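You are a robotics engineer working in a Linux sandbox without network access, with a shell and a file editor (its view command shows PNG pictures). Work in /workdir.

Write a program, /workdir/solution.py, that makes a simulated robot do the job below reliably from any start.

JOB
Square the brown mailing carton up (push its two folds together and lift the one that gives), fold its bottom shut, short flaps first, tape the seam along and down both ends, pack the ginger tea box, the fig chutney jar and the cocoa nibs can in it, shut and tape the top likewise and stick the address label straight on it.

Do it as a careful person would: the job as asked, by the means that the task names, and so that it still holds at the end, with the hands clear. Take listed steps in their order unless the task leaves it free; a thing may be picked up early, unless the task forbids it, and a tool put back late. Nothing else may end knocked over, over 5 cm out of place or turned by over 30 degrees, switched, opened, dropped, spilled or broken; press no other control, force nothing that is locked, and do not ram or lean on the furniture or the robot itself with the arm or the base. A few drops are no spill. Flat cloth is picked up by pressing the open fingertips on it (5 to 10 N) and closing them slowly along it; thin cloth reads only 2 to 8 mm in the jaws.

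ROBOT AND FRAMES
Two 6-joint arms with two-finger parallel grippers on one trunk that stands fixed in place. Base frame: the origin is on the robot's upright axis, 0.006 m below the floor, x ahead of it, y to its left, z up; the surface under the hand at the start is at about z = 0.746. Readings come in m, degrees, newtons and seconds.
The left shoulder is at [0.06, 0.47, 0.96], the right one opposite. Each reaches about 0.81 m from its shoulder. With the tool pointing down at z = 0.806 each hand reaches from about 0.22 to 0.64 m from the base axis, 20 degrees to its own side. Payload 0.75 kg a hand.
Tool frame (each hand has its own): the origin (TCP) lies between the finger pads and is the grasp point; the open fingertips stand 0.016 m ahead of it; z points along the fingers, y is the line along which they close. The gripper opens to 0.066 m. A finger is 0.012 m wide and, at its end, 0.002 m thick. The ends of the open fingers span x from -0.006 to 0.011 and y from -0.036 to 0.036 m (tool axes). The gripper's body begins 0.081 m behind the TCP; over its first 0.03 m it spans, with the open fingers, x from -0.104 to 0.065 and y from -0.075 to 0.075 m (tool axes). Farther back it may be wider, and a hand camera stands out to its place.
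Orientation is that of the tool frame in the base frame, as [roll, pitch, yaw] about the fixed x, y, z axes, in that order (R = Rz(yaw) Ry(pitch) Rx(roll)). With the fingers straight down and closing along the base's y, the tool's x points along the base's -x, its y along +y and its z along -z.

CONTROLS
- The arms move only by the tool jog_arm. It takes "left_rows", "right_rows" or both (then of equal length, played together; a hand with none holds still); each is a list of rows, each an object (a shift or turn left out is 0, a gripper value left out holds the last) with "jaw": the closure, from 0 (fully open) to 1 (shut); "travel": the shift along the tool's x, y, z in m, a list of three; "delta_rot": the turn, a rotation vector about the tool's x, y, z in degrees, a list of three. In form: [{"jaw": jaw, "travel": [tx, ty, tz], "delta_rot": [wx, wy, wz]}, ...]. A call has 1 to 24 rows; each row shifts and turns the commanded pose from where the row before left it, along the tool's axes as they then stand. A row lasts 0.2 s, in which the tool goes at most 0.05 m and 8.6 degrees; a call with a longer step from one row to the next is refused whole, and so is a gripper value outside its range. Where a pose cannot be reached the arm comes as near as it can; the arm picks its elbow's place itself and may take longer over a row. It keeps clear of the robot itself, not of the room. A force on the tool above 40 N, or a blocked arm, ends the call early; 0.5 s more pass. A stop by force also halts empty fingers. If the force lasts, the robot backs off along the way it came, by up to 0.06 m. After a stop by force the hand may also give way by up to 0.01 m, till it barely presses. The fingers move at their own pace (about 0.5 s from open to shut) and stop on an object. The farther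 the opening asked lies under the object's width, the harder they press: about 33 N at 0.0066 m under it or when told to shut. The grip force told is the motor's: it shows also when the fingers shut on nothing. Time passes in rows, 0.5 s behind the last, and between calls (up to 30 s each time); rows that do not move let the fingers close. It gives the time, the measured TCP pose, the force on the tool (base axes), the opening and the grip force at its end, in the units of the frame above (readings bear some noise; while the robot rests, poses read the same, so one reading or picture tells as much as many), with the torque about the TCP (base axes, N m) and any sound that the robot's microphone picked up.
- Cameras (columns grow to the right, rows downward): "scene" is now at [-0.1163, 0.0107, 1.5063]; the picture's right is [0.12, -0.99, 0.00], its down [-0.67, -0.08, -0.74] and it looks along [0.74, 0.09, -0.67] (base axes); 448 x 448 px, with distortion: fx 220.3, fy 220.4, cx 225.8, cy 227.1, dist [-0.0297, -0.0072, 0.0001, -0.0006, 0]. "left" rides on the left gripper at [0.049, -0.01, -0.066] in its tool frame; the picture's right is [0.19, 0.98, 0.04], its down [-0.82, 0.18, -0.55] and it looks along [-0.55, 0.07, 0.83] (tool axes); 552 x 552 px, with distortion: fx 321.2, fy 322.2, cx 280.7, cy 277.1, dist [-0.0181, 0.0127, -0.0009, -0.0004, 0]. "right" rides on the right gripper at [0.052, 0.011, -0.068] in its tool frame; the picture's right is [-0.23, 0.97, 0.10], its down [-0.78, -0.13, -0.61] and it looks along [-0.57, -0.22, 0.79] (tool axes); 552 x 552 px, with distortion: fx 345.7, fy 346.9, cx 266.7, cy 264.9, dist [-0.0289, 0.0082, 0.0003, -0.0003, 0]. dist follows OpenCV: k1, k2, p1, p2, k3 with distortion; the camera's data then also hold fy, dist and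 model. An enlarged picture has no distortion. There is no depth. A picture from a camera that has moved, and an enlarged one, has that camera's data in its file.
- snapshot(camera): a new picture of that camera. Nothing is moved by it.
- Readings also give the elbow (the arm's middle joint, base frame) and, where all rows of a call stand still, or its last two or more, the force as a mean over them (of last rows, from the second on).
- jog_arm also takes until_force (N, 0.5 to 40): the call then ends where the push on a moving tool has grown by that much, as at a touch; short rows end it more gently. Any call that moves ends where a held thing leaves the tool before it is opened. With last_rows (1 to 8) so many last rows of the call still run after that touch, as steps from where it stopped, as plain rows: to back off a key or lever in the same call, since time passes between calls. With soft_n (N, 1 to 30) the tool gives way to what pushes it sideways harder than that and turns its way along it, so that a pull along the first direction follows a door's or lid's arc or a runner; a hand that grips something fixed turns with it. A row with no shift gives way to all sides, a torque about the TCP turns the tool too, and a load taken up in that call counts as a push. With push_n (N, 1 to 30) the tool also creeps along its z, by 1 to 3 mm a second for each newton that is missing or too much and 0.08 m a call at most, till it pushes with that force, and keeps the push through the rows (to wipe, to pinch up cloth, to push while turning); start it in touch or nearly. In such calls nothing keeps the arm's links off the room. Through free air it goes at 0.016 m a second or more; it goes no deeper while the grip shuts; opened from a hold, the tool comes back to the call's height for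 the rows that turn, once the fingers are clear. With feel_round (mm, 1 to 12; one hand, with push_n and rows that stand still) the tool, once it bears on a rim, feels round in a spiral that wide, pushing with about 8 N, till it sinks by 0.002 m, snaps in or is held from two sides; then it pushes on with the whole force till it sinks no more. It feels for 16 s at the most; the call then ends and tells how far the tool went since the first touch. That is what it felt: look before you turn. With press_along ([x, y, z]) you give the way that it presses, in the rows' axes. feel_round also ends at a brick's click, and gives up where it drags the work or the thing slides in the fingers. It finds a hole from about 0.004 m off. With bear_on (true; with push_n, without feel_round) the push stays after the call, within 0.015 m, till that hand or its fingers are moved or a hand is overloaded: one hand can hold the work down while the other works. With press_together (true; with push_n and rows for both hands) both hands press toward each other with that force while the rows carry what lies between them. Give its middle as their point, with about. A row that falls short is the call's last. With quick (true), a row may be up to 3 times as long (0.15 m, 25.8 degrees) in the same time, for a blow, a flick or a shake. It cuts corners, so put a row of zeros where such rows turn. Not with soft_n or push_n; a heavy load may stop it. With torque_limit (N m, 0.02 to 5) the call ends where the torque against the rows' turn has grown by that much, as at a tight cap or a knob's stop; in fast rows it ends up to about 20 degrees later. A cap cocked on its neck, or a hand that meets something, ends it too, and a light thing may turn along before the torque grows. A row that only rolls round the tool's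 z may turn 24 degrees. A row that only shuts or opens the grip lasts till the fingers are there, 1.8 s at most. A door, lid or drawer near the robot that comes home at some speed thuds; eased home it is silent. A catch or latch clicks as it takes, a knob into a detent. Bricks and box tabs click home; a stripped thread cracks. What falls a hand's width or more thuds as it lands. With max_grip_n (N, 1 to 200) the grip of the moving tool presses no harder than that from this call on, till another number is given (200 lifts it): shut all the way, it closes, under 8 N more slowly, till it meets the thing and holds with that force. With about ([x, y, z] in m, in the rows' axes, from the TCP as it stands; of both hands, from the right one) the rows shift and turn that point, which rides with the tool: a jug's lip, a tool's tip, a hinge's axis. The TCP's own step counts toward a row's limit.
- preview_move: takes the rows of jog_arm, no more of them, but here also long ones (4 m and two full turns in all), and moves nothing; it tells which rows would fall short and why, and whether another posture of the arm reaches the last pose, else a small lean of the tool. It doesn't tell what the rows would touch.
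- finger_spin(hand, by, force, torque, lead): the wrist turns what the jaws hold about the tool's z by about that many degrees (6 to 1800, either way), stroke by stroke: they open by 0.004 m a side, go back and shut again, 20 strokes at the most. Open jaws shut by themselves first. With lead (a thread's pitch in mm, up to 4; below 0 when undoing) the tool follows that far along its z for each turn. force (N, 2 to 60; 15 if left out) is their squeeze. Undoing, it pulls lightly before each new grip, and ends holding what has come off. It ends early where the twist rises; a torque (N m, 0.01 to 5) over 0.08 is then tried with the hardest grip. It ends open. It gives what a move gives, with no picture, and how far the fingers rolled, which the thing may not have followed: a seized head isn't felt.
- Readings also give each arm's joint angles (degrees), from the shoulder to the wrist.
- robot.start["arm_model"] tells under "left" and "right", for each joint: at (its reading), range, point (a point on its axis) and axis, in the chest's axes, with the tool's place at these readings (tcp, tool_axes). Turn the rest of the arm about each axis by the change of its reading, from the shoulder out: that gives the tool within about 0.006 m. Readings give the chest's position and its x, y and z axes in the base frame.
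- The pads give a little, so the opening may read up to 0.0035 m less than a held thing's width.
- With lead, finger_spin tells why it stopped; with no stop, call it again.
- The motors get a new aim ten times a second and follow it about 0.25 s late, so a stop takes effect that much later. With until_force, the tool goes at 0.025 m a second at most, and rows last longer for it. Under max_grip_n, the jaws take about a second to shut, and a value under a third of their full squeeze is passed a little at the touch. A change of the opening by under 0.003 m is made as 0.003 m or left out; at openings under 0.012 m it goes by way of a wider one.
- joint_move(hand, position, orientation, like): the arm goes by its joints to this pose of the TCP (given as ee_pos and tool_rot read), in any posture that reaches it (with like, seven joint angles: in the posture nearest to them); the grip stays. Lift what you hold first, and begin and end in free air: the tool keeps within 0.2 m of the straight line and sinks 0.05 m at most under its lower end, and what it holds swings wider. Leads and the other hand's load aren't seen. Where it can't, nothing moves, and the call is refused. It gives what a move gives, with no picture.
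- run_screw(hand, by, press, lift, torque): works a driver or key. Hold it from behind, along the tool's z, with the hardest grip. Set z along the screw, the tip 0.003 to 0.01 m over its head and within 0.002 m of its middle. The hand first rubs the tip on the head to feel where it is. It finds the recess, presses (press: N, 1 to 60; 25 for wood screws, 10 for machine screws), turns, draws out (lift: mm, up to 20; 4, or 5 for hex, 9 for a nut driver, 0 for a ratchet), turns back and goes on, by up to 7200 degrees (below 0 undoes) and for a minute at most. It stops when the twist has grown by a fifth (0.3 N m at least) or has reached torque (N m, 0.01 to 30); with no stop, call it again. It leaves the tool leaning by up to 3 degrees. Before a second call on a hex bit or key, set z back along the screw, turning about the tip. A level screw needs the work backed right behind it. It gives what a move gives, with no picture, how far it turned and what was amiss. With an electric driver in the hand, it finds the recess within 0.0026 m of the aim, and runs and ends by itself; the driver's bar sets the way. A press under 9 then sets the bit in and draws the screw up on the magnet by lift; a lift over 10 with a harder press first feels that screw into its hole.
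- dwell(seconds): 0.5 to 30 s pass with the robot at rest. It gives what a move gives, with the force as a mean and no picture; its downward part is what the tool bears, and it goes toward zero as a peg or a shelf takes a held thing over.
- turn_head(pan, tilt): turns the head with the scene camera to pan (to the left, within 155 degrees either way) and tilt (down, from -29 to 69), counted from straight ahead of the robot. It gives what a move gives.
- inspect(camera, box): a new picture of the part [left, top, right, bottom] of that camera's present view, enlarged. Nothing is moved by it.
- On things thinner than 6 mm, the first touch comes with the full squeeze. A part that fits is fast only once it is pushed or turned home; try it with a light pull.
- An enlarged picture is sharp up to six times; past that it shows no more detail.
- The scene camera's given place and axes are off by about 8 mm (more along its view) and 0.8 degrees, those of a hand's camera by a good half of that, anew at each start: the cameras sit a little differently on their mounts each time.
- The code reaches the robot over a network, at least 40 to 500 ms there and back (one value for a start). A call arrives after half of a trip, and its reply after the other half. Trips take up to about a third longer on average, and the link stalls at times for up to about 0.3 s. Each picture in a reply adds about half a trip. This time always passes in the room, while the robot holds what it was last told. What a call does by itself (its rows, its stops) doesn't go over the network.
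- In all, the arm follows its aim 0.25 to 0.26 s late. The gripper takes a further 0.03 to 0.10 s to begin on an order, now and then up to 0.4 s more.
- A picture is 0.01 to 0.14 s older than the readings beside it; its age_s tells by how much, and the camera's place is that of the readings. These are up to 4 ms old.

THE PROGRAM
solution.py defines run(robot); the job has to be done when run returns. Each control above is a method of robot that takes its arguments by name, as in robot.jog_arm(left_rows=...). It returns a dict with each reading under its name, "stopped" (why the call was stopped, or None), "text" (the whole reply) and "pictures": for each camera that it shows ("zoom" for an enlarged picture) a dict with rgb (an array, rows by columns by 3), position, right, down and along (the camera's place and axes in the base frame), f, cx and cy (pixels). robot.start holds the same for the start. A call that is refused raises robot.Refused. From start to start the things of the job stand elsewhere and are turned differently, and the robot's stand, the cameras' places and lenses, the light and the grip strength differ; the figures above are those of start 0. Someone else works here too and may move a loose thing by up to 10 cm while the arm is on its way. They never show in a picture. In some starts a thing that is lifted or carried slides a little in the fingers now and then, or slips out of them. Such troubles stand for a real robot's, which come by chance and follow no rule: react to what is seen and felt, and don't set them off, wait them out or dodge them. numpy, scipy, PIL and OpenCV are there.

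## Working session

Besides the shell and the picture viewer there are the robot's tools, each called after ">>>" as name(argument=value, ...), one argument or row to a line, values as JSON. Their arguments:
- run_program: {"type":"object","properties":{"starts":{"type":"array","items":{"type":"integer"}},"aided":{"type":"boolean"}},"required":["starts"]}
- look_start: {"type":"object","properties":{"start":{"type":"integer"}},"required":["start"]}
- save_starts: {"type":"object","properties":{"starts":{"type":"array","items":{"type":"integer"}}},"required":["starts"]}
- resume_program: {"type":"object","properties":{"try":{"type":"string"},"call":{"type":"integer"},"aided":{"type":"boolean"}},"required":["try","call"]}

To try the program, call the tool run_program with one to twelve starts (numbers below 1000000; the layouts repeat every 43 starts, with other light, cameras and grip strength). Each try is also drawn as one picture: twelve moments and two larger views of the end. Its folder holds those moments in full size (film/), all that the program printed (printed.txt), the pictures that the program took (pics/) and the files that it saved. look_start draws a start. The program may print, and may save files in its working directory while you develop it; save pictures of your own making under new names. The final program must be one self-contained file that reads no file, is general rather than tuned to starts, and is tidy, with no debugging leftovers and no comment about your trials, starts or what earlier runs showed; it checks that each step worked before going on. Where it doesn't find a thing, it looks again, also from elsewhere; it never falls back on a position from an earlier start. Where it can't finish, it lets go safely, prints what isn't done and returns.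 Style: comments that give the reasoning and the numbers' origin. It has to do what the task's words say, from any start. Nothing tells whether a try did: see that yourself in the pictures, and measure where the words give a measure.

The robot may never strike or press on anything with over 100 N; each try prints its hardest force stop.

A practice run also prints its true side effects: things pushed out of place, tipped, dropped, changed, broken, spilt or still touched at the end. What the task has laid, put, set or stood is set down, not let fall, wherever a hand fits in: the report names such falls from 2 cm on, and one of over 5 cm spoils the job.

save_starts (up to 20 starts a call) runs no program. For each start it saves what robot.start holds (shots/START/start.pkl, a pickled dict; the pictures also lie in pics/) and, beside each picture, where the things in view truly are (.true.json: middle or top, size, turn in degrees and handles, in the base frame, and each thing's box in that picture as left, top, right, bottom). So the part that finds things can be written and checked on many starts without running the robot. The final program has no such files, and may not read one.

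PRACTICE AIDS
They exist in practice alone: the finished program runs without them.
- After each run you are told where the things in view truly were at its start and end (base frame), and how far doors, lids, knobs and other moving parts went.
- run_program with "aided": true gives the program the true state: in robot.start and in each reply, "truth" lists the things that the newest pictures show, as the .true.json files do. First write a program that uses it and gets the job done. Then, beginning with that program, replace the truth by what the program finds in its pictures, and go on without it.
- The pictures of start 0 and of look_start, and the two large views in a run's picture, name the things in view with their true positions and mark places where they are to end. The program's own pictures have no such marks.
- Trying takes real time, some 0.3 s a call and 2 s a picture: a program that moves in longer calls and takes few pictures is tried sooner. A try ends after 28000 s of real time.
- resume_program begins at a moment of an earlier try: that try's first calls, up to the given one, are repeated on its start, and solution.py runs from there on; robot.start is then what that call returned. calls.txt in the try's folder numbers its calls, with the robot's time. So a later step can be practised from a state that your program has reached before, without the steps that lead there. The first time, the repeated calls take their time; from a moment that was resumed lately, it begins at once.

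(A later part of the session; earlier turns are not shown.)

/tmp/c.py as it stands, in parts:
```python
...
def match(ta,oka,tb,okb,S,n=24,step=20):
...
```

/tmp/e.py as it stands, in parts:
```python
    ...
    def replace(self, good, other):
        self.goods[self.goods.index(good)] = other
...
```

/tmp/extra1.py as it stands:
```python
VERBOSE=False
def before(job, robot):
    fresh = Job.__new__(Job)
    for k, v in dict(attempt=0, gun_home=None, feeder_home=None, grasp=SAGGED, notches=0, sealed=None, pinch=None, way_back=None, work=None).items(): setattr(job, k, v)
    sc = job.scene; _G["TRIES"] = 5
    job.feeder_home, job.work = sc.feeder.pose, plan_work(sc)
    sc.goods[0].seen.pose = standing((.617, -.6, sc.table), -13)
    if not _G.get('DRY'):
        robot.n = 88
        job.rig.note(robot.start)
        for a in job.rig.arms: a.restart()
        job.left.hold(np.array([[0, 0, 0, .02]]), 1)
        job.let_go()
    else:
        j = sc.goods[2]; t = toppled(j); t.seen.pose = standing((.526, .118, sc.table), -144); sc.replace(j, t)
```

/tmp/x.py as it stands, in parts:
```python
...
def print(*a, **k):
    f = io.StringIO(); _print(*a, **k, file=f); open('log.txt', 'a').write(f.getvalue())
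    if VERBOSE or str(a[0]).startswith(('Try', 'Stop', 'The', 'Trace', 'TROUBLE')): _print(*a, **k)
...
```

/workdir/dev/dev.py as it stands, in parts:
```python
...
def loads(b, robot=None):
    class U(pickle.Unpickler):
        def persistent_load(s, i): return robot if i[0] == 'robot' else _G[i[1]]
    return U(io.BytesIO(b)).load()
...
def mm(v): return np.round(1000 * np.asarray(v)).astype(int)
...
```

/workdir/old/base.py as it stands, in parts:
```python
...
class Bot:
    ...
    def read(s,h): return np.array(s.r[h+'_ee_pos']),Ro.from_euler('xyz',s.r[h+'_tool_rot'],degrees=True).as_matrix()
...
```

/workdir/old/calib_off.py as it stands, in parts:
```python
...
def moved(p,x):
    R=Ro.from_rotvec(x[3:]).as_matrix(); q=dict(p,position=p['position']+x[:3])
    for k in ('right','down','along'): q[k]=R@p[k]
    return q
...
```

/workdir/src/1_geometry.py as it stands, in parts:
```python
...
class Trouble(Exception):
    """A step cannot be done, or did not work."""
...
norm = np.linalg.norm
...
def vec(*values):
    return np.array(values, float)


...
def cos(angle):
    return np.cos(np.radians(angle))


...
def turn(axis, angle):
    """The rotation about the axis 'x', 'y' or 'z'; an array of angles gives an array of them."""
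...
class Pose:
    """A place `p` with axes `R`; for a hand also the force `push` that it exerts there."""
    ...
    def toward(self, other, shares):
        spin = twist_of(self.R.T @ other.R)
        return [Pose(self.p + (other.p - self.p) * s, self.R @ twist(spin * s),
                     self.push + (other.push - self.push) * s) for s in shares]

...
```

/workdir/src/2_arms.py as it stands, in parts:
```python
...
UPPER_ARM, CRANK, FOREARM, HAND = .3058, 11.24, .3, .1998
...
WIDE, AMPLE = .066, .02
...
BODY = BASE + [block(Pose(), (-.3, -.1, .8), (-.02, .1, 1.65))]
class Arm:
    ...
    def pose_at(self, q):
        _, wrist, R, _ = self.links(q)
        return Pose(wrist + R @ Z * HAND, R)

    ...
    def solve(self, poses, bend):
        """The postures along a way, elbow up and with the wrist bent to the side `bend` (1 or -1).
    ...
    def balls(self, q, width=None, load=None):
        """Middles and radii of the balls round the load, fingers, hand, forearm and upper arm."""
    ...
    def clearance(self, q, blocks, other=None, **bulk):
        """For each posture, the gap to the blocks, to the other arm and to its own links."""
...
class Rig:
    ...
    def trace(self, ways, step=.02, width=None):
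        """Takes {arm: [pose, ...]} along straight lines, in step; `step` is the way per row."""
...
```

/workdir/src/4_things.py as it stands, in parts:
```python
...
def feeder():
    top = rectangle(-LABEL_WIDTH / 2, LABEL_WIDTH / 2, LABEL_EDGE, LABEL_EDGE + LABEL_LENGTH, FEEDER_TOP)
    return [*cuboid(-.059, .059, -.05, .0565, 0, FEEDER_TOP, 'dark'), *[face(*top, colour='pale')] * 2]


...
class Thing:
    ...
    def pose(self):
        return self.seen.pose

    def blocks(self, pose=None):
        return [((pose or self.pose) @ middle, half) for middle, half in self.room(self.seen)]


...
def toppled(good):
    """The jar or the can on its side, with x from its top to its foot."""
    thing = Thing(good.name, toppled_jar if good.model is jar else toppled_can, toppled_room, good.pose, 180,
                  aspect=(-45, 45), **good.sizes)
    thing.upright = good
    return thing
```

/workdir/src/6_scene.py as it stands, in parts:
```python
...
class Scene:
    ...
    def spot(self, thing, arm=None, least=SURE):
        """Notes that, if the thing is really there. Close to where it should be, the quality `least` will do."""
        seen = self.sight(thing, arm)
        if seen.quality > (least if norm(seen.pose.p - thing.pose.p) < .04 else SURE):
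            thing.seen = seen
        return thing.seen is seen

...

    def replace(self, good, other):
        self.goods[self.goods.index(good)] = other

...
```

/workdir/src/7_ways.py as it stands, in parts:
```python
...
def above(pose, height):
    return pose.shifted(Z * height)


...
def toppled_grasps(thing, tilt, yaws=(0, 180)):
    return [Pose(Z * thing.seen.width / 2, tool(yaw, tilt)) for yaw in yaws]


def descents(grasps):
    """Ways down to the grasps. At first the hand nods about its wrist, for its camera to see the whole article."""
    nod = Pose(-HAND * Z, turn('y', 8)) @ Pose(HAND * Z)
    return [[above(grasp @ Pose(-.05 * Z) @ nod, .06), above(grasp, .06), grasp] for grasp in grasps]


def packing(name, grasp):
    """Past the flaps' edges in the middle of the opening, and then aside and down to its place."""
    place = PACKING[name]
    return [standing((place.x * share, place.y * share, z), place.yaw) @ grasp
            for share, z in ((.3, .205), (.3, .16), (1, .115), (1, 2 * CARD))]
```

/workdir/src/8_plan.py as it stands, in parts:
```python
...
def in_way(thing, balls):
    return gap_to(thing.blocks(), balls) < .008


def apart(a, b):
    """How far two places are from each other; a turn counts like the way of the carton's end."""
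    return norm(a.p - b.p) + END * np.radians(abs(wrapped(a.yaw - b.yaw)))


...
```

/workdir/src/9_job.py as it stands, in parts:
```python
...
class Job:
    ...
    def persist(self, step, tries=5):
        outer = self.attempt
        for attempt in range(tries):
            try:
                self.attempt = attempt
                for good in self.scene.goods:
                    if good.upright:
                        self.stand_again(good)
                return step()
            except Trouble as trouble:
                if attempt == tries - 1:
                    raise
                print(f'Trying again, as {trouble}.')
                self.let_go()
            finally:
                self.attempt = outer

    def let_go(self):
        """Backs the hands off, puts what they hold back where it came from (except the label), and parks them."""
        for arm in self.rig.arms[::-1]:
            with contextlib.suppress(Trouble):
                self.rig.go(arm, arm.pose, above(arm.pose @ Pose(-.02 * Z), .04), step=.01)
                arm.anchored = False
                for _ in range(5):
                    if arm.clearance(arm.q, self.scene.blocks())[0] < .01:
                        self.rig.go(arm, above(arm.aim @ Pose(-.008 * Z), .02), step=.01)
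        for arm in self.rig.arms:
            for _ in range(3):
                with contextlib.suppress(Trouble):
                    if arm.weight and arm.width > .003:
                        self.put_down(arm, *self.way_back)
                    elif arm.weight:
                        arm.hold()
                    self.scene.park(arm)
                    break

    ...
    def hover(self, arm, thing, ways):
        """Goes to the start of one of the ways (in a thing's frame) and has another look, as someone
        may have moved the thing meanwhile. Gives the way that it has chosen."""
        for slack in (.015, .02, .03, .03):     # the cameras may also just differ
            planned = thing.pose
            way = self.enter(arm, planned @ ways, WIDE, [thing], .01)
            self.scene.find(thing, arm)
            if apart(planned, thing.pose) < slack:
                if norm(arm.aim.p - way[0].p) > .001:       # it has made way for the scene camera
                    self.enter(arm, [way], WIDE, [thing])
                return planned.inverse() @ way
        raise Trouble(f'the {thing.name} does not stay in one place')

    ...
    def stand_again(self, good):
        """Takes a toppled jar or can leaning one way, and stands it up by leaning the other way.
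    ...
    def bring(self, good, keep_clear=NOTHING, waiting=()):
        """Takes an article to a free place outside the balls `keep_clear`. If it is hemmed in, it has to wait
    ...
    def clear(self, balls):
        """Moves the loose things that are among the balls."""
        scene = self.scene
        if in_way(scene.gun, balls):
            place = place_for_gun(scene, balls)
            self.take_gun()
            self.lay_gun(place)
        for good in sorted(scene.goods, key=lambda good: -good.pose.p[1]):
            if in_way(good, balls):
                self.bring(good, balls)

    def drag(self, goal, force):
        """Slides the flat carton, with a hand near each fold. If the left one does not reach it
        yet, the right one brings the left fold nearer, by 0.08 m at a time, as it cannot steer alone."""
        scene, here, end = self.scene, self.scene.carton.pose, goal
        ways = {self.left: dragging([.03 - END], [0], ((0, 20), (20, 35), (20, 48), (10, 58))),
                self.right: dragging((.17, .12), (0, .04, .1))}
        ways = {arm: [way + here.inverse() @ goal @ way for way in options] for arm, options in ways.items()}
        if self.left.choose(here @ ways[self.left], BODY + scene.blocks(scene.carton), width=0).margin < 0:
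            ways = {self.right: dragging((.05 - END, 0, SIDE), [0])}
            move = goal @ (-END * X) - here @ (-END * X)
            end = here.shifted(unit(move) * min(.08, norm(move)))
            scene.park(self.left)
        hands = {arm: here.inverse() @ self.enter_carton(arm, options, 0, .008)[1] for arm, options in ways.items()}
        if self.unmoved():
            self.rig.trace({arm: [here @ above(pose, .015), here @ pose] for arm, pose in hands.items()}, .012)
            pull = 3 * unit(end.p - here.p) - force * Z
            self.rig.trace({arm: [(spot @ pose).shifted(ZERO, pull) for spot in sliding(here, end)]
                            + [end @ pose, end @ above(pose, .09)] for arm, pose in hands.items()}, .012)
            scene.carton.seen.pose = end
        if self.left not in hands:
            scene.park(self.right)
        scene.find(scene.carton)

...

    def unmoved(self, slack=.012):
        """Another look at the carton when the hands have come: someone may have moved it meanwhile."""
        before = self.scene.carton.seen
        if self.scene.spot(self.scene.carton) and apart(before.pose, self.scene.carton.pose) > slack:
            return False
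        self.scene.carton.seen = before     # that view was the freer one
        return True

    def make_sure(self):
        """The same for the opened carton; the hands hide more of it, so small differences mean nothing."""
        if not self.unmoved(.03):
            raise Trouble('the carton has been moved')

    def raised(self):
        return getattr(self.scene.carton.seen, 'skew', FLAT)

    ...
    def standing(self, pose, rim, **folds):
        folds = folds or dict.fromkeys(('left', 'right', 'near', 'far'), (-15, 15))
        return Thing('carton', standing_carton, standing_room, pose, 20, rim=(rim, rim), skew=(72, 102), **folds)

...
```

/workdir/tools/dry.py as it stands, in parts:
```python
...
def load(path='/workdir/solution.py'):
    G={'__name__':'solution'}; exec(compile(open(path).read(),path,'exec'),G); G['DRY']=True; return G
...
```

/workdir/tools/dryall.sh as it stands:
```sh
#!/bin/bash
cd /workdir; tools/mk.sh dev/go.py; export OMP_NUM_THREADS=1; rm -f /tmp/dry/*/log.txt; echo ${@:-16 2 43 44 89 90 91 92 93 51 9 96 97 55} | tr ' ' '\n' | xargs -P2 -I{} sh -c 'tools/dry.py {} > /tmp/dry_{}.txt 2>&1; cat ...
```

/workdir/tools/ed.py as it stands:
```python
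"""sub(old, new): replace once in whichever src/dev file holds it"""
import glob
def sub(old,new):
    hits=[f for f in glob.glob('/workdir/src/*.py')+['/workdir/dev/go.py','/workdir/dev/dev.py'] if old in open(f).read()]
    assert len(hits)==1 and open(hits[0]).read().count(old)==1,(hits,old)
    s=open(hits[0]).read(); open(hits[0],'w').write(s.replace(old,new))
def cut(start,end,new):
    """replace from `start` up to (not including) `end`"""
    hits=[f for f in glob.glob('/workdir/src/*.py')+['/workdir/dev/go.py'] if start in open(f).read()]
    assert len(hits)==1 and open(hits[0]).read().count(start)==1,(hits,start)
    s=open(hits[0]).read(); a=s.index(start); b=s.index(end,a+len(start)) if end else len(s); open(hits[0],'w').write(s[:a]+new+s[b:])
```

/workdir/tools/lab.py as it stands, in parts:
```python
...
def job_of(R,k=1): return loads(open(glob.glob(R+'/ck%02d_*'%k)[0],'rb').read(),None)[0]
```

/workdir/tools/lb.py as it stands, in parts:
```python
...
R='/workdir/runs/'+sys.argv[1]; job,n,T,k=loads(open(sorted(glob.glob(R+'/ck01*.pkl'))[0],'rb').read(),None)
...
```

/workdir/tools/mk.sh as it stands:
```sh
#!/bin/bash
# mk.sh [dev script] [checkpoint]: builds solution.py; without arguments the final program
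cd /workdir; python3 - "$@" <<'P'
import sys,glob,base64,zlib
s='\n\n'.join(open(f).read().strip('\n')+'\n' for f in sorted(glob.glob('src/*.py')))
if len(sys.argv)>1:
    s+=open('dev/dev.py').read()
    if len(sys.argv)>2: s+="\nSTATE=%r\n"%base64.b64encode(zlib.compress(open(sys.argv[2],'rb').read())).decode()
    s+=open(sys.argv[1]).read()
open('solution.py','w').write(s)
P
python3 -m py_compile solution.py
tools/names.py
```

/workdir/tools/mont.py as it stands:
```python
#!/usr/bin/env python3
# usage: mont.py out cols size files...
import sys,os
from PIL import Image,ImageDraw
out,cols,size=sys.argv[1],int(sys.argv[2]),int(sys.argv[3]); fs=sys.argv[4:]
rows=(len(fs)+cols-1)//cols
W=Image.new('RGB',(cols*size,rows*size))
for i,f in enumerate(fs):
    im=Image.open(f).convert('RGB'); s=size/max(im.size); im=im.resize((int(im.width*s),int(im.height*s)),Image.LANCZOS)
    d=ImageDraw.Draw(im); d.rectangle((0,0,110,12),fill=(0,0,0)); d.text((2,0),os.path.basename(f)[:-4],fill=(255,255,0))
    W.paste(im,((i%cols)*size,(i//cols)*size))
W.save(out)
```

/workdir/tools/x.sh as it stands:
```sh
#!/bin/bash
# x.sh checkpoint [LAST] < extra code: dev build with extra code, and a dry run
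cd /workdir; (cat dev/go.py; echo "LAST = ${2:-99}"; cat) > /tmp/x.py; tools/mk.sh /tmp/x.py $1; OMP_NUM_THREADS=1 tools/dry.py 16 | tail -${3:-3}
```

View /tmp/m.png

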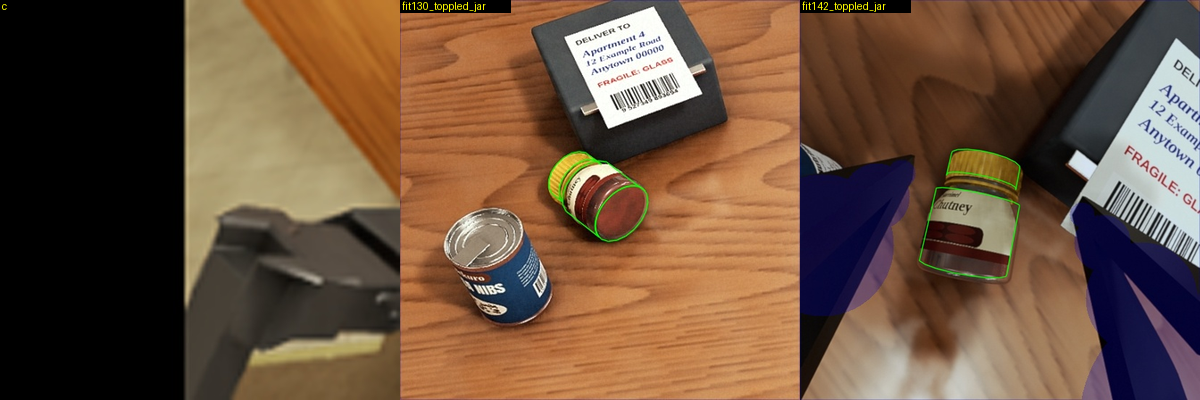

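```bash
cd /workdir && cat tools/lb.py; cat > /tmp/a.py <<'E'
exec(open('/workdir/tools/lab.py').read())
job=job_of('runs/108_start133'); a=job.left
L=pickle.load(open('runs/119_start133/log.pkl','rb'))
for e in L:
    if e[0] in (141,143,144,157,171,185) and e[1]=='left':
        P=a.pose_at(e[3]+a.offset); print(e[0],P.p,P.R[:,2],P.R[:,0],e[-1]); m,r=a.balls(e[3]+a.offset,WIDE); print(mm(m[0][:,2]-r-.744))
E
python3 /tmp/a.py
```

```text
#!/usr/bin/env python3
# lb.py run first last [side]: the hands' logged places in the base frame
import sys,glob; sys.path.insert(0,'/workdir/tools')
from lab import *
R='/workdir/runs/'+sys.argv[1]; job,n,T,k=loads(open(sorted(glob.glob(R+'/ck01*.pkl'))[0],'rb').read(),None)
for n,side,motors,read,slide,push,q,w,force in pickle.load(open(R+'/log.pkl','rb')):
    a=getattr(job,side); q=q+a.offset
    if int(sys.argv[2])<=n<=int(sys.argv[3]) and side.startswith(''.join(sys.argv[4:])): print(n,side[0],np.round(read).astype(int),np.round(1000*(a.pose_at(q)@TIP)).astype(int),'off',np.round(1000*(a.pose_at(read+a.offset)@TIP-a.pose_at(q)@TIP)).astype(int),'P',np.round(push).astype(int),'F',np.round(force).astype(int))
141 [0.5246 0.1172 0.833 ] [ 0.5203  0.3879 -0.7608] [0.6056 0.4606 0.649 ] [-13.5, 13.3, 5.8]
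[ 78  84  94 104  77  84  94 104 128 129 129 129 129 162  85 126 148 175 196 216 237 257 277 297 272 247 222]
143 [0.5331 0.1119 0.8303] [ 0.5606  0.3716 -0.74  ] [0.5598 0.4884 0.6693] [-6.1, 6.4, 2.3]
[ 77  84  94 103  73  79  88  97 121 122 124 126 128 158  78 120 143 168 189 210 230 251 271 292 268 244 220]
157 [0.5332 0.1115 0.8303] [ 0.5639  0.3663 -0.7402] [0.561  0.4878 0.6688] [1.0, -0.6, 0.7]
[ 78  84  94 103  73  79  88  97 120 122 124 126 128 158  78 120 143 168 189 210 231 251 272 293 269 244 220]
171 [0.5351 0.1097 0.8302] [ 0.5808  0.3484 -0.7358] [0.5686 0.4732 0.6729] [3.9, -5.1, 0.5]
[ 78  84  94 103  72  78  87  96 120 122 124 126 128 158  77 119 142 168 188 210 231 253 274 295 271 246 221]
185 [0.5334 0.1111 0.8301] [ 0.5743  0.3529 -0.7387] [0.5661 0.4807 0.6697] [-1.5, 3.2, 1.6]
[ 78  84  94 103  72  78  87  97 120 122 124 126 128 158  78 120 142 168 189 210 232 253 275 296 271 246 221]
```

```bash
cd /workdir && cat > /tmp/a.py <<'E'
exec(open('/workdir/tools/lab.py').read())
job=job_of('runs/108_start133'); sc=job.scene; job.attempt=2
j = sc.goods[2]; t = toppled(j); sc.replace(j, t); t.seen.pose=standing((.525,.119,sc.table),-143)
B=BODY+sc.blocks(t); a=job.left
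for tilt in (-20,-30,-40,-50):
  g=t.pose@toppled_grasps(t,tilt,[0])[0]
  for near in (above(g,.06),above(g@Pose(-.05*Z),.025),g@Pose(-.08*Z)):
    q,m=a.solve(near.toward(g,np.linspace(0,1,9)),1); print(tilt,mm(a.clearance(q,B,width=WIDE)),mm(a.clearance(q,sc.feeder.blocks(),width=WIDE)))
E
python3 /tmp/a.py
```

```text
-20 [ -3  -4  -9  -8  -9 -12 -10 -11 -13] [ -3  -4  -9  -8  -9 -12 -10 -11 -13]
-20 [ 12   5   2  -2  -3  -6  -8  -9 -13] [ 12   5   2  -2  -3  -6  -8  -9 -13]
-20 [ 21  14   9   5   1  -2  -6  -7 -13] [ 21  14   9   5   1  -2  -6  -7 -13]
-30 [-2 -5 -9 -8 -8 -9 -7 -5 -8] [-2 -5 -9 -8 -8 -9 -7 -5 -6]
-30 [15  9  6  4  2  0 -2 -2 -8] [15  9  6  4  2  0 -2 -2 -6]
-30 [28 21 16 12  8  5  1 -1 -8] [28 21 16 12  8  5  1 -1 -6]
-40 [  0  -7  -9  -8  -5 -10 -17 -23 -26] [ 0 -7 -9 -8 -5 -5 -2  1  1]
-40 [ 18  13  10   6  -2  -9 -16 -23 -26] [18 13 10  9  7  6  4  5  1]
-40 [ 34  24  15   6  -2 -10 -17 -23 -26] [35 29 23 20 15 13  8  7  1]
-50 [  1  -6 -13 -20 -25 -26 -26 -26 -26] [ 1 -6 -9 -8 -2 -2  2  7  9]
-50 [  3  -5 -13 -20 -25 -26 -26 -26 -26] [22 17 14 13 11 12 10 10  9]
-50 [ 16   6  -4 -13 -20 -25 -26 -26 -26] [43 36 30 27 22 20 15 13  9]
```

```bash
cd /workdir && python3 - <<'E'
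exec(open('tools/ed.py').read())
cut('def descents(grasps):','def packing(name','''def descents(grasps):
    """Ways down to the grasps, slanting where the hand leans far. At first the hand nods about
    its wrist, for its camera to see the whole article."""
    def way(grasp):
        back = grasp @ Pose(-.05 * Z)
        near = above(grasp, .06) if grasp.R[2, 2] < -cos(35) else above(back, .025)
        return [above(back @ Pose(-HAND * Z, turn('y', 8)) @ Pose(HAND * Z), .06), near, *near.toward(grasp, (.5, 1))]

    return [*map(way, grasps)]


''')
E
rm /tmp/dry/16/log.txt; grep -n "def toward" -A10 src/1_geometry.py
tools/x.sh runs/108_start133/ck01_68.pkl 1 30 < /tmp/extra1.py; tail -30 /tmp/dry/16/log.txt | cut -c1-200
```

```text
112:    def toward(self, other, shares):
113-        spin = twist_of(self.R.T @ other.R)
114-        return [Pose(self.p + (other.p - self.p) * s, self.R @ twist(spin * s),
115-                     self.push + (other.push - self.push) * s) for s in shares]
116-
117-    @property
118-    def yaw(self):
119-        return atan2(self.R[1, 0], self.R[0, 0])
120-
121-
122-def standing(p, yaw):
The end
== dry 16: 69 calls, 6 pics, sim 201 s, cpu 13 s
  spot (0.412 -0.126 -97) 0.013 ['gin', 'fig'] 2s
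  spot (0.380 -0.207 -72) 0.003 ['gin'] 3s
== 1 square the carton up n=68 t=0
  69 enter left 0.003 #1 [-53.  51.  55.  33.  76. -98.] ['pick', 'hover']
  72 look toppled_jar(hand) q0.00 (0.526 0.118 -144) moved [0 0] aspect=0 width=0.052 height=0.066 err [116  -1] -64 [0.052, 0.052, 0.066]
  72 enter left 0.003 #1 [-53.  51.  55.  33.  76. -98.] ['pick', 'hover']
  75 look toppled_jar(hand) q0.00 (0.526 0.118 -144) moved [0 0] aspect=0 width=0.052 height=0.066 err [116  -1] -64 [0.052, 0.052, 0.066]
  90 look toppled_jar(hand) q0.00 (0.340 0.000 90) moved [0 0] aspect=0 width=0.052 height=0.066 err [ -70 -119] -10 [0.052, 0.052, 0.066]
  93 look toppled_jar(hand) q0.00 (0.340 0.000 90) moved [0 0] aspect=0 width=0.052 height=0.066 err [ -70 -119] -10 [0.052, 0.052, 0.066]
  spot (0.412 -0.126 -97) 0.013 ['fig'] 2s
  107 look jar(hand) q0.00 (0.340 0.000 0) moved [0 0] width=0.052 height=0.066 err [ -70 -119] 0 [0.052, 0.052, 0.066]
  110 look jar(hand) q0.00 (0.340 0.000 0) moved [0 0] width=0.052 height=0.066 err [ -70 -119] 0 [0.052, 0.052, 0.066]
  spot (0.408 -0.127 -97) 0.013 [] 0s
  122 enter left 0.010 #1 [-49.  55.  47. -25.  52.  46.] ['drag', 'enter_carton']
  spot (0.408 -0.127 -97) 0.013 [] 0s
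The end
```

>>> resume_program(
  try="108_start133",
  call=88,
  aided=true,
)

```text
start 133: the program ran to its end; ended at 605 s after 162 calls; force stops 0; side effects: none; picture: runs/120_start133/film.png
truly, at the start (base frame, m): brown mailing carton middle [0.481, -0.216, 0.746], turned -104.0 degrees; ginger tea box middle [0.374, 0.075, 0.774], turned -54.0 degrees; brown mailing carton inside top [0.438, -0.205, 0.822], turned -104.0 degrees; fig chutney jar middle [0.465, 0.042, 0.777], turned -108.0 degrees; cocoa nibs can middle [0.458, 0.189, 0.782], turned -136.0 degrees; address label middle [0.607, 0.073, 0.819], turned -76.0 degrees; brown mailing carton back bottom flap middle [0.359, -0.34, 0.755], turned to 0.0 degrees (shut 90.0, open 0.0); brown mailing carton front bottom flap middle [0.395, -0.195, 0.746], turned to 0.0 degrees (shut 90.0, open 0.0); brown mailing carton left bottom flap middle [0.407, -0.162, 0.752], turned to 0.0 degrees (shut 90.0, open 0.0); brown mailing carton back wall middle [0.445, -0.362, 0.755], turned to 178.0 degrees (shut 90.0, open 0.0); brown mailing carton left wall middle [0.49, -0.182, 0.752], turned to 2.0 degrees (shut 90.0, open 0.0); label feeder middle [0.632, 0.079, 0.781], turned -76.0 degrees; brown mailing carton back top flap middle [0.531, -0.383, 0.755], turned to 0.0 degrees (shut 90.0, open 0.0); brown mailing carton front top flap middle [0.568, -0.238, 0.746], turned to 0.0 degrees (shut 90.0, open 0.0); brown mailing carton left top flap middle [0.572, -0.203, 0.752], turned to 0.0 degrees (shut 90.0, open 0.0); red tape gun middle [0.399, -0.568, 0.773], turned -15.0 degrees
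truly, at the end (base frame, m): brown mailing carton middle [0.42, -0.137, 0.746], turned -100.0 degrees; ginger tea box middle [0.615, -0.6, 0.774], turned 167.0 degrees; fig chutney jar middle [0.357, 0.203, 0.777], turned -4.0 degrees; cocoa nibs can middle [0.387, 0.153, 0.782], turned -134.0 degrees; address label middle [0.607, 0.073, 0.819], turned -76.0 degrees; brown mailing carton left wall middle [0.439, -0.029, 0.823], turned to 88.8 degrees (shut 90.0, open 0.0); brown mailing carton left bottom flap middle [0.355, -0.014, 0.823], turned to 0.2 degrees (shut 90.0, open 0.0); brown mailing carton right wall middle [0.4, -0.249, 0.822], turned to 88.8 degrees (shut 90.0, open 0.0); brown mailing carton left top flap middle [0.523, -0.044, 0.823], turned to 1.2 degrees (shut 90.0, open 0.0); brown mailing carton right top flap middle [0.483, -0.264, 0.822], turned to -0.0 degrees (shut 90.0, open 0.0); brown mailing carton right bottom flap middle [0.316, -0.234, 0.822], turned to -0.0 degrees (shut 90.0, open 0.0); brown mailing carton back wall middle [0.419, -0.14, 0.899], turned to 91.2 degrees (shut 90.0, open 0.0); brown mailing carton back top flap middle [0.507, -0.156, 0.9], turned to -0.8 degrees (shut 90.0, open 0.0); brown mailing carton back bottom flap middle [0.332, -0.125, 0.899], turned to 0.0 degrees (shut 90.0, open 0.0); label feeder middle [0.632, 0.079, 0.781], turned -76.0 degrees; brown mailing carton front bottom flap middle [0.332, -0.122, 0.746], turned to 0.1 degrees (shut 90.0, open 0.0)
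truly, parts that move: brown mailing carton back bottom flap turns from 90 (shut) to 0 (open) degrees: 0 at the start, 0 to 0 on the way, 0 at the end; brown mailing carton front bottom flap turns from 90 (shut) to 0 (open) degrees: 0 at the start, 0 to 0.1 on the way, 0.1 at the end; brown mailing carton left bottom flap turns from 90 (shut) to 0 (open) degrees: 0 at the start, 0 to 0.4 on the way, 0.2 at the end; brown mailing carton back wall turns from 90 (shut) to 0 (open) degrees: 178 at the start, 45 to 178 on the way, 91.2 at the end; brown mailing carton left wall turns from 90 (shut) to 0 (open) degrees: 2 at the start, 2 to 135 on the way, 88.8 at the end; brown mailing carton back top flap turns from 90 (shut) to 0 (open) degrees: 0 at the start, -0.8 to 0 on the way, -0.8 at the end; brown mailing carton front top flap turns from 90 (shut) to 0 (open) degrees: 0 at the start, 0 to 0.1 on the way, 0.1 at the end; brown mailing carton left top flap turns from 90 (shut) to 0 (open) degrees: 0 at the start, 0 to 3.5 on the way, 1.2 at the end
TROUBLE n=130 square_up make_room clear bring carry pick hover find: the fig chutney jar is not to be seen as it should be
Trying again, as the fig chutney jar is not to be seen as it should be.
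The end
```

```bash
cd /workdir && cut -c1-170 runs/120_start133/log.txt | grep -v "^   *true" | tail -n +21
```

```text
  130 look toppled_jar q0.85 (0.526 0.118 -144) moved [-2 -2] aspect=-20 width=0.0508 height=0.064 err [4 0] 81 [0.052, 0.052, 0.066]
TROUBLE n=130 square_up make_room clear bring carry pick hover find: the fig chutney jar is not to be seen as it should be
Trying again, as the fig chutney jar is not to be seen as it should be.
  137 enter left 0.004 #1 [-53.  50.  56.  33.  76. -98.] ['pick', 'hover']
  139 look toppled_jar(hand) q0.74 (0.530 0.121 -144) moved [5 3] aspect=5.35 width=0.0515 height=0.0679 err [8 3] 81 [0.052, 0.052, 0.066]
  141 look toppled_jar(hand) q0.72 (0.528 0.122 -144) moved [-3  1] aspect=10.1 width=0.05 height=0.064 err [6 4] 81 [0.052, 0.052, 0.066]
  142 grip left off [-2 -4  0] width 47.5
  150 look toppled_jar(hand) q0.65 (0.336 0.002 91) moved [-4  2] aspect=11.9 width=0.0503 height=0.064 err [ 4 -4] 83 [0.052, 0.052, 0.066]
  151 look toppled_jar q0.83 (0.327 0.003 90) moved [-13   3] aspect=-24.4 width=0.0515 height=0.0655 err [-5 -3] 82 [0.052, 0.052, 0.066]
  152 look toppled_jar q0.86 (0.326 0.003 90) moved [0 0] aspect=-22.6 width=0.0503 height=0.0657 err [-6 -3] 82 [0.052, 0.052, 0.066]
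  158 look toppled_jar(hand) q0.81 (0.335 0.006 91) moved [9 2] aspect=3.05 width=0.0512 height=0.0641 err [3 0] 83 [0.052, 0.052, 0.066]
  160 look toppled_jar(hand) q0.83 (0.335 0.006 92) moved [0 0] aspect=-4.21 width=0.0526 height=0.0641 err [3 0] 84 [0.052, 0.052, 0.066]
  161 grip right off [-2  0 -2] width 50.2
  170 look jar(hand) q0.88 (0.340 0.003 0) moved [0 3] width=0.054 height=0.0648 err [7 6] 0 [0.052, 0.052, 0.066]
  171 look flat_carton q0.83 (0.484 -0.216 -104) moved [1 0] 
  spot (0.414 -0.126 -97) 0.013 ['fig'] 1s
  175 look jar(hand) q0.86 (0.337 -0.002 0) moved [-3 -5] width=0.0535 height=0.064 err [4 1] 0 [0.052, 0.052, 0.066]
  177 look jar(hand) q0.86 (0.337 -0.002 0) moved [0 0] width=0.0533 height=0.064 err [4 1] 0 [0.052, 0.052, 0.066]
  178 grip left off [-1  1  0] width 43.3
  185 look jar(hand) q0.87 (0.360 0.204 66) moved [0 4] width=0.054 height=0.0641 err [3 1] 0 [0.052, 0.052, 0.066]
  188 look flat_carton q0.90 (0.482 -0.216 -104) moved [-1  0] 
  192 look flat_carton q0.49 (0.443 -0.181 -97) moved [ 13 -24] 
  193 look flat_carton q0.88 (0.462 -0.187 -99) moved [ 32 -30] 
  194 look flat_carton q0.89 (0.461 -0.187 -99) moved [-1  0] 
  spot (0.411 -0.127 -97) 0.013 [] 1s
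  194 enter left 0.004 #2 [-48.  57.  49. -39.  37.  54.] ['drag', 'enter_carton']
  197 look flat_carton q0.88 (0.461 -0.187 -99) moved [0 0] 
  200 look flat_carton q0.34 (0.389 -0.144 -105) moved [-22 -17] 
  201 look flat_carton q0.89 (0.450 -0.164 -103) moved [ 39 -37] 
  202 look flat_carton q0.89 (0.449 -0.164 -103) moved [-1  0] 
  spot (0.409 -0.134 -97) 0.013 [] 0s
  202 enter left 0.011 #2 [-46.  53.  57. -46.  38.  65.] ['drag', 'enter_carton']
  205 look flat_carton q0.88 (0.449 -0.164 -103) moved [0 0] 
  208 look flat_carton q0.45 (0.428 -0.147 -105) moved [ 18 -13] 
  209 look flat_carton q0.88 (0.447 -0.148 -108) moved [ 38 -14] 
  210 look flat_carton q0.89 (0.447 -0.148 -108) moved [0 0] 
  spot (0.417 -0.118 -97) 0.013 [] 0s
  210 enter left 0.009 #2 [-43.  54.  55. -48.  44.  72.] ['drag', 'enter_carton']
  213 look flat_carton q0.88 (0.446 -0.148 -108) moved [0 0] 
  216 look flat_carton q0.75 (0.436 -0.124 -104) moved [19 -6] 
  spot (0.416 -0.124 -97) 0.013 [] 0s
  219 look flat_carton q0.90 (0.440 -0.125 -105) moved [ 4 -1] 
  222 look flat_carton q0.88 (0.417 -0.123 -97) moved [1 1] 
  spot (0.417 -0.123 -97) 0.013 ['tap'] 0s
  224 look tape_gun(hand) q0.82 (0.399 -0.567 -15) moved [2 0]  err [0 1] -0 
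  225 grip right off [-2 -1 -1] width 21.8
  231 gauge: roller moved [ 3  0 -2] lean 36 | grip 28.9 true h[1 2 1] slope 110 side -10 roller [285 -19 184] wall [-35  -2]
  231 enter right 0.010 #0 [-34.  -1. 144.  45.  13. -61.] ['lay_gun', 'put_down']
  238 look tape_gun(hand) q0.83 (0.393 -0.613 -18) moved [-4  4]  err [-3  3] -1 
  238 enter left 0.011 #0 [-45.  46.  64. -24.  56.  63.] ['make_room', 'enter_carton']
  241 look flat_carton q0.90 (0.417 -0.123 -97) moved [0 0] 
  250 look lying_carton q0.80 (0.423 -0.139 -100) moved [ 8 -3] skew=88
The end
```

```bash
cd /workdir && cat > /tmp/a.py <<'E'
exec(open('/workdir/tools/lab.py').read())
F=loads(open('runs/120_start133/fits.pkl','rb').read())
last=None
for f in F:
    t=f[-1]['cocoa nibs can']; print(f[0],t['n'],t['centre'],end=' | ')
E
python3 /tmp/a.py; cd runs/120_start133; ../../tools/mont.py /tmp/m.png 4 300 fit141_toppled_jar.jpg fit151_toppled_jar.jpg fit175_jar.jpg fit185_jar.jpg
```

```text
98 98 [0.458, 0.189, 0.782] | 99 99 [0.458, 0.189, 0.782] | 100 100 [0.458, 0.189, 0.782] | 103 103 [0.458, 0.189, 0.782] | 104 104 [0.458, 0.189, 0.782] | 105 105 [0.458, 0.189, 0.782] | 107 107 [0.458, 0.189, 0.782] | 112 112 [0.458, 0.189, 0.782] | 113 113 [0.458, 0.189, 0.782] | 114 114 [0.458, 0.189, 0.782] | 116 116 [0.458, 0.189, 0.782] | 119 119 [0.458, 0.189, 0.782] | 122 122 [0.458, 0.189, 0.782] | 125 125 [0.458, 0.189, 0.782] | 139 139 [0.387, 0.137, 0.782] | 141 141 [0.387, 0.137, 0.782] | 150 150 [0.387, 0.137, 0.782] | 192 192 [0.387, 0.137, 0.782] | 200 200 [0.387, 0.137, 0.782] | 208 208 [0.387, 0.137, 0.782] | 216 216 [0.387, 0.137, 0.782] | 231 231 [0.387, 0.137, 0.782] | 
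```

View /tmp/m.png

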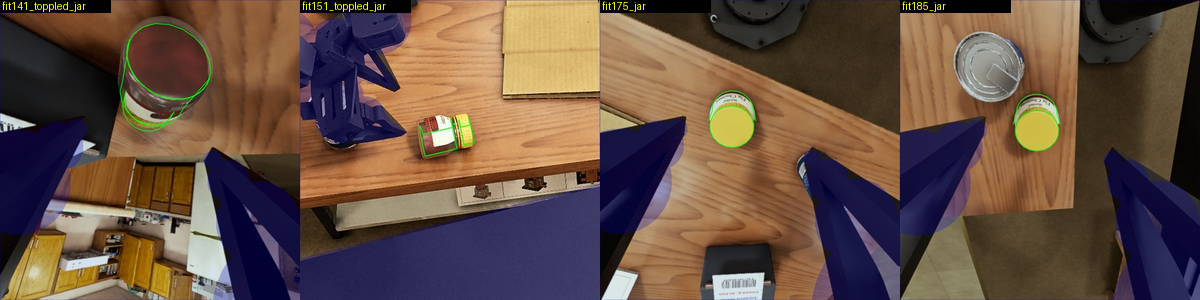

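```bash
cd /workdir && python3 - <<'E'
import glob,re
for f in sorted(glob.glob('runs/1[01]*_start*/log.txt')):
    st=None;o=[]
    for l in open(f):
        if l.startswith('=='): st=l.split()[1]
        m=re.match(r'\s+(\d+) look (tea_box|can|jar|tape_gun|feeder)(\(hand\))? q(\S+) .*moved \[\s*(-?\d+)\s+(-?\d+)\]',l)
        if m and float(m[4])>.66 and (int(m[5])**2+int(m[6])**2)>25**2 and st not in('0','-1'): o.append(f'{st}:{m[1]} {m[2]} {m[5]},{m[6]}')
    if o: print(f[5:-8],o)
E
```

```text
103_start94 ['11:431 tape_gun -20,28']
103_start97 ['1:135 tea_box 17,-49']
105_start129 ['8:300 can 67,18']
105_start135 ['1:87 tea_box -8,-64', '1:146 jar 71,-37']
105_start140 ['1:159 jar 2,78']
105_start143 ['8:285 can 50,-26']
105_start148 ['1:102 tea_box -14,-71']
108_start138 ['8:301 can -15,-70']
110_start175 ['1:118 tea_box 13,48']
110_start179 ['1:98 tea_box 16,80']
111_start173 ['1:136 jar -99,-12']
111_start184 ['1:89 tea_box -5,-50']
111_start186 ['8:281 can -79,7']
111_start188 ['7:238 tea_box 56,48']
113_start221 ['1:99 tea_box 5,84']
113_start223 ['1:75 tea_box -63,-75']
113_start231 ['8:278 can -65,-7']
114_start22 ['1:108 can -10,65']
114_start24 ['1:105 jar -1,-91']
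114_start28 ['1:92 can 45,54']
116_start25 ['1:108 tea_box -15,-33']
```

```bash
cd /workdir && cat > /tmp/a.py <<'E'
exec(open('/workdir/tools/lab.py').read())
for R,name,n in [('105_start129','cocoa nibs can',300),('105_start143','cocoa nibs can',285),('108_start138','cocoa nibs can',301),('111_start186','cocoa nibs can',281),('111_start188','ginger tea box',238),('113_start231','cocoa nibs can',278),('111_start173','fig chutney jar',136),('114_start22','cocoa nibs can',108),('114_start24','fig chutney jar',105),('114_start28','cocoa nibs can',92),('113_start221','ginger tea box',99),('110_start175','ginger tea box',118),('105_start140','fig chutney jar',159)]:
    Ts=[]
    for f in glob.glob(f'runs/{R}/ck*.pkl'):
        try: Ts.append(loads(open(f,'rb').read())[2])
        except Exception as e: pass
    try: Ts+=[f[-1] for f in loads(open(f'runs/{R}/fits.pkl','rb').read())]
    except Exception: pass
    E=sorted({(T[name]['n'],tuple(T[name]['centre'])) for T in Ts if name in T and T[name]['n']<=n})
    p0=vec(*E[0][1]); still=[e[0] for e in E if norm(p0-e[1])<.02]; mv=[e[0] for e in E if norm(p0-e[1])>=.02]
    print(R,name,n,'last still',still[-1],'first moved',mv[:1])
E
python3 /tmp/a.py
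```

```text
105_start129 cocoa nibs can 300 last still 263 first moved [293]
105_start143 cocoa nibs can 285 last still 254 first moved [284]
108_start138 cocoa nibs can 301 last still 68 first moved [144]
111_start186 cocoa nibs can 281 last still 273 first moved [278]
111_start188 ginger tea box 238 last still 66 first moved [116]
113_start231 cocoa nibs can 278 last still 270 first moved [275]
111_start173 fig chutney jar 136 last still 85 first moved [125]
114_start22 cocoa nibs can 108 last still 83 first moved [105]
114_start24 fig chutney jar 105 last still 83 first moved [102]
114_start28 cocoa nibs can 92 last still 66 first moved [89]
113_start221 ginger tea box 99 last still 66 first moved [98]
110_start175 ginger tea box 118 last still 66 first moved [117]
105_start140 fig chutney jar 159 last still 107 first moved [158]
```

```bash
cd /workdir && grep -n "unmoved" src/*.py && python3 - <<'E'
exec(open('tools/ed.py').read())
sub('''    def replace(self, good, other):''','''    def moved(self, thing, slack):
        """Another look, as someone may have moved the thing meanwhile. While it is hidden, it counts as unmoved."""
        before = thing.seen
        if self.spot(thing) and apart(before.pose, thing.pose) < slack:
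            thing.seen = before     # that view was the freer one
        return thing.seen is not before

    def goods_moved(self, but=None):
        return [good for good in self.goods if good is not but and self.moved(good, .025)]

    def replace(self, good, other):''')
cut('    def unmoved(self, slack=.012):','    def raised(self):','''    def make_sure(self):
        """A look at the carton when the hands have come. They hide much of it, so small differences mean nothing."""
        if self.scene.moved(self.scene.carton, .03):
            raise Trouble('the carton has been moved')

''')
sub('''        if self.unmoved():
            self.rig.trace(''','''        if not scene.moved(scene.carton, .012) and not scene.goods_moved():
            self.rig.trace(''')
sub('''            if self.unmoved():
                return ways''','''            if not scene.moved(scene.carton, .012) and not scene.goods_moved():
                return ways''')
sub('''                for good in self.scene.goods:
                    if good.upright:
                        self.stand_again(good)
                return step()''','''                if self.work:
                    self.tidy()
                return step()''')
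sub('''    def let_go(self):''','''    def tidy(self):
        """Sees to goods that have toppled, or that someone has put in the way."""
        for good in self.scene.goods:
            if good.upright:
                self.stand_again(good)
        if self.scene.goods_moved():
            self.clear(self.work.balls)

    def let_go(self):''')
sub('''            if apart(planned, thing.pose) < slack:
''','''            if not self.scene.goods_moved(thing) and apart(planned, thing.pose) < slack:
''')
sub("may have moved the thing meanwhile. Gives the way","may have moved it or its neighbours meanwhile. Gives the way")
sub('''        for good in sorted(scene.goods, key=lambda good: -good.pose.p[1]):
            if in_way(good, balls):
                self.bring(good, balls)
''','''        for good in 2 * sorted(scene.goods, key=lambda good: -good.pose.p[1]):
            if in_way(good, balls):
                self.bring(good, balls)
''')
sub('''"""Moves the loose things that are among the balls."""''','''"""Moves the loose things that are among the balls; a second round is for those that come there meanwhile."""''')
E
tools/dryall.sh 16 97 9 92
```

```text
src/9_job.py:244:        if self.unmoved():
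src/9_job.py:272:    def unmoved(self, slack=.012):
src/9_job.py:282:        if not self.unmoved(.03):
src/9_job.py:304:            if self.unmoved():
== dry 16: 334 calls, 42 pics, sim 951 s, cpu 20 s
== dry 97: 356 calls, 42 pics, sim 982 s, cpu 20 s
== dry 92: 373 calls, 40 pics, sim 978 s, cpu 20 s
== dry 9: 368 calls, 47 pics, sim 1015 s, cpu 23 s
```

```bash
cd /workdir && ls -d runs/1[01]?_start* | sed 's/runs\///' | awk -F'_start' '{a[$2%43]=a[$2%43]" "$1":"$2} END{for(k=0;k<43;k++) if(a[k]) print k, a[k]}'; cp -r src old/src_1700; df -h /workdir | tail -1
```

```text
0  103:86 105:129 110:172
1  108:130 111:173 113:216
2  108:131 110:174
3  103:89 108:132 110:175
4  108:133 110:176 113:219 119:133
5  108:134 110:177
6  103:92 105:135 110:178 113:221
7  101:93 108:136 110:179 113:222
8  103:94 105:137 106:137 107:137 110:180 113:223
9  103:95 108:138 111:181
10  108:139 111:182 113:225
11  103:97 105:140 110:183
12  103:98 105:141 111:184
13  102:99 103:99 105:142 111:185 113:228
14  105:143 111:186
15  103:101 108:144 111:187
16  100:102 105:145 111:188 112:188 113:231
17  103:103 105:146 108:146 109:146 110:189
18  103:104 111:190 113:233
19  103:105 104:105 105:148 111:191 113:234
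20  114:20
21  114:21
22  114:22 116:22
23  114:23
24  114:24
25  114:25 115:25 116:25 117:25 118:25
26  114:26
27  114:27
28  114:28
29  114:29
/dev/vda        252G   13G   69G  16% /
```

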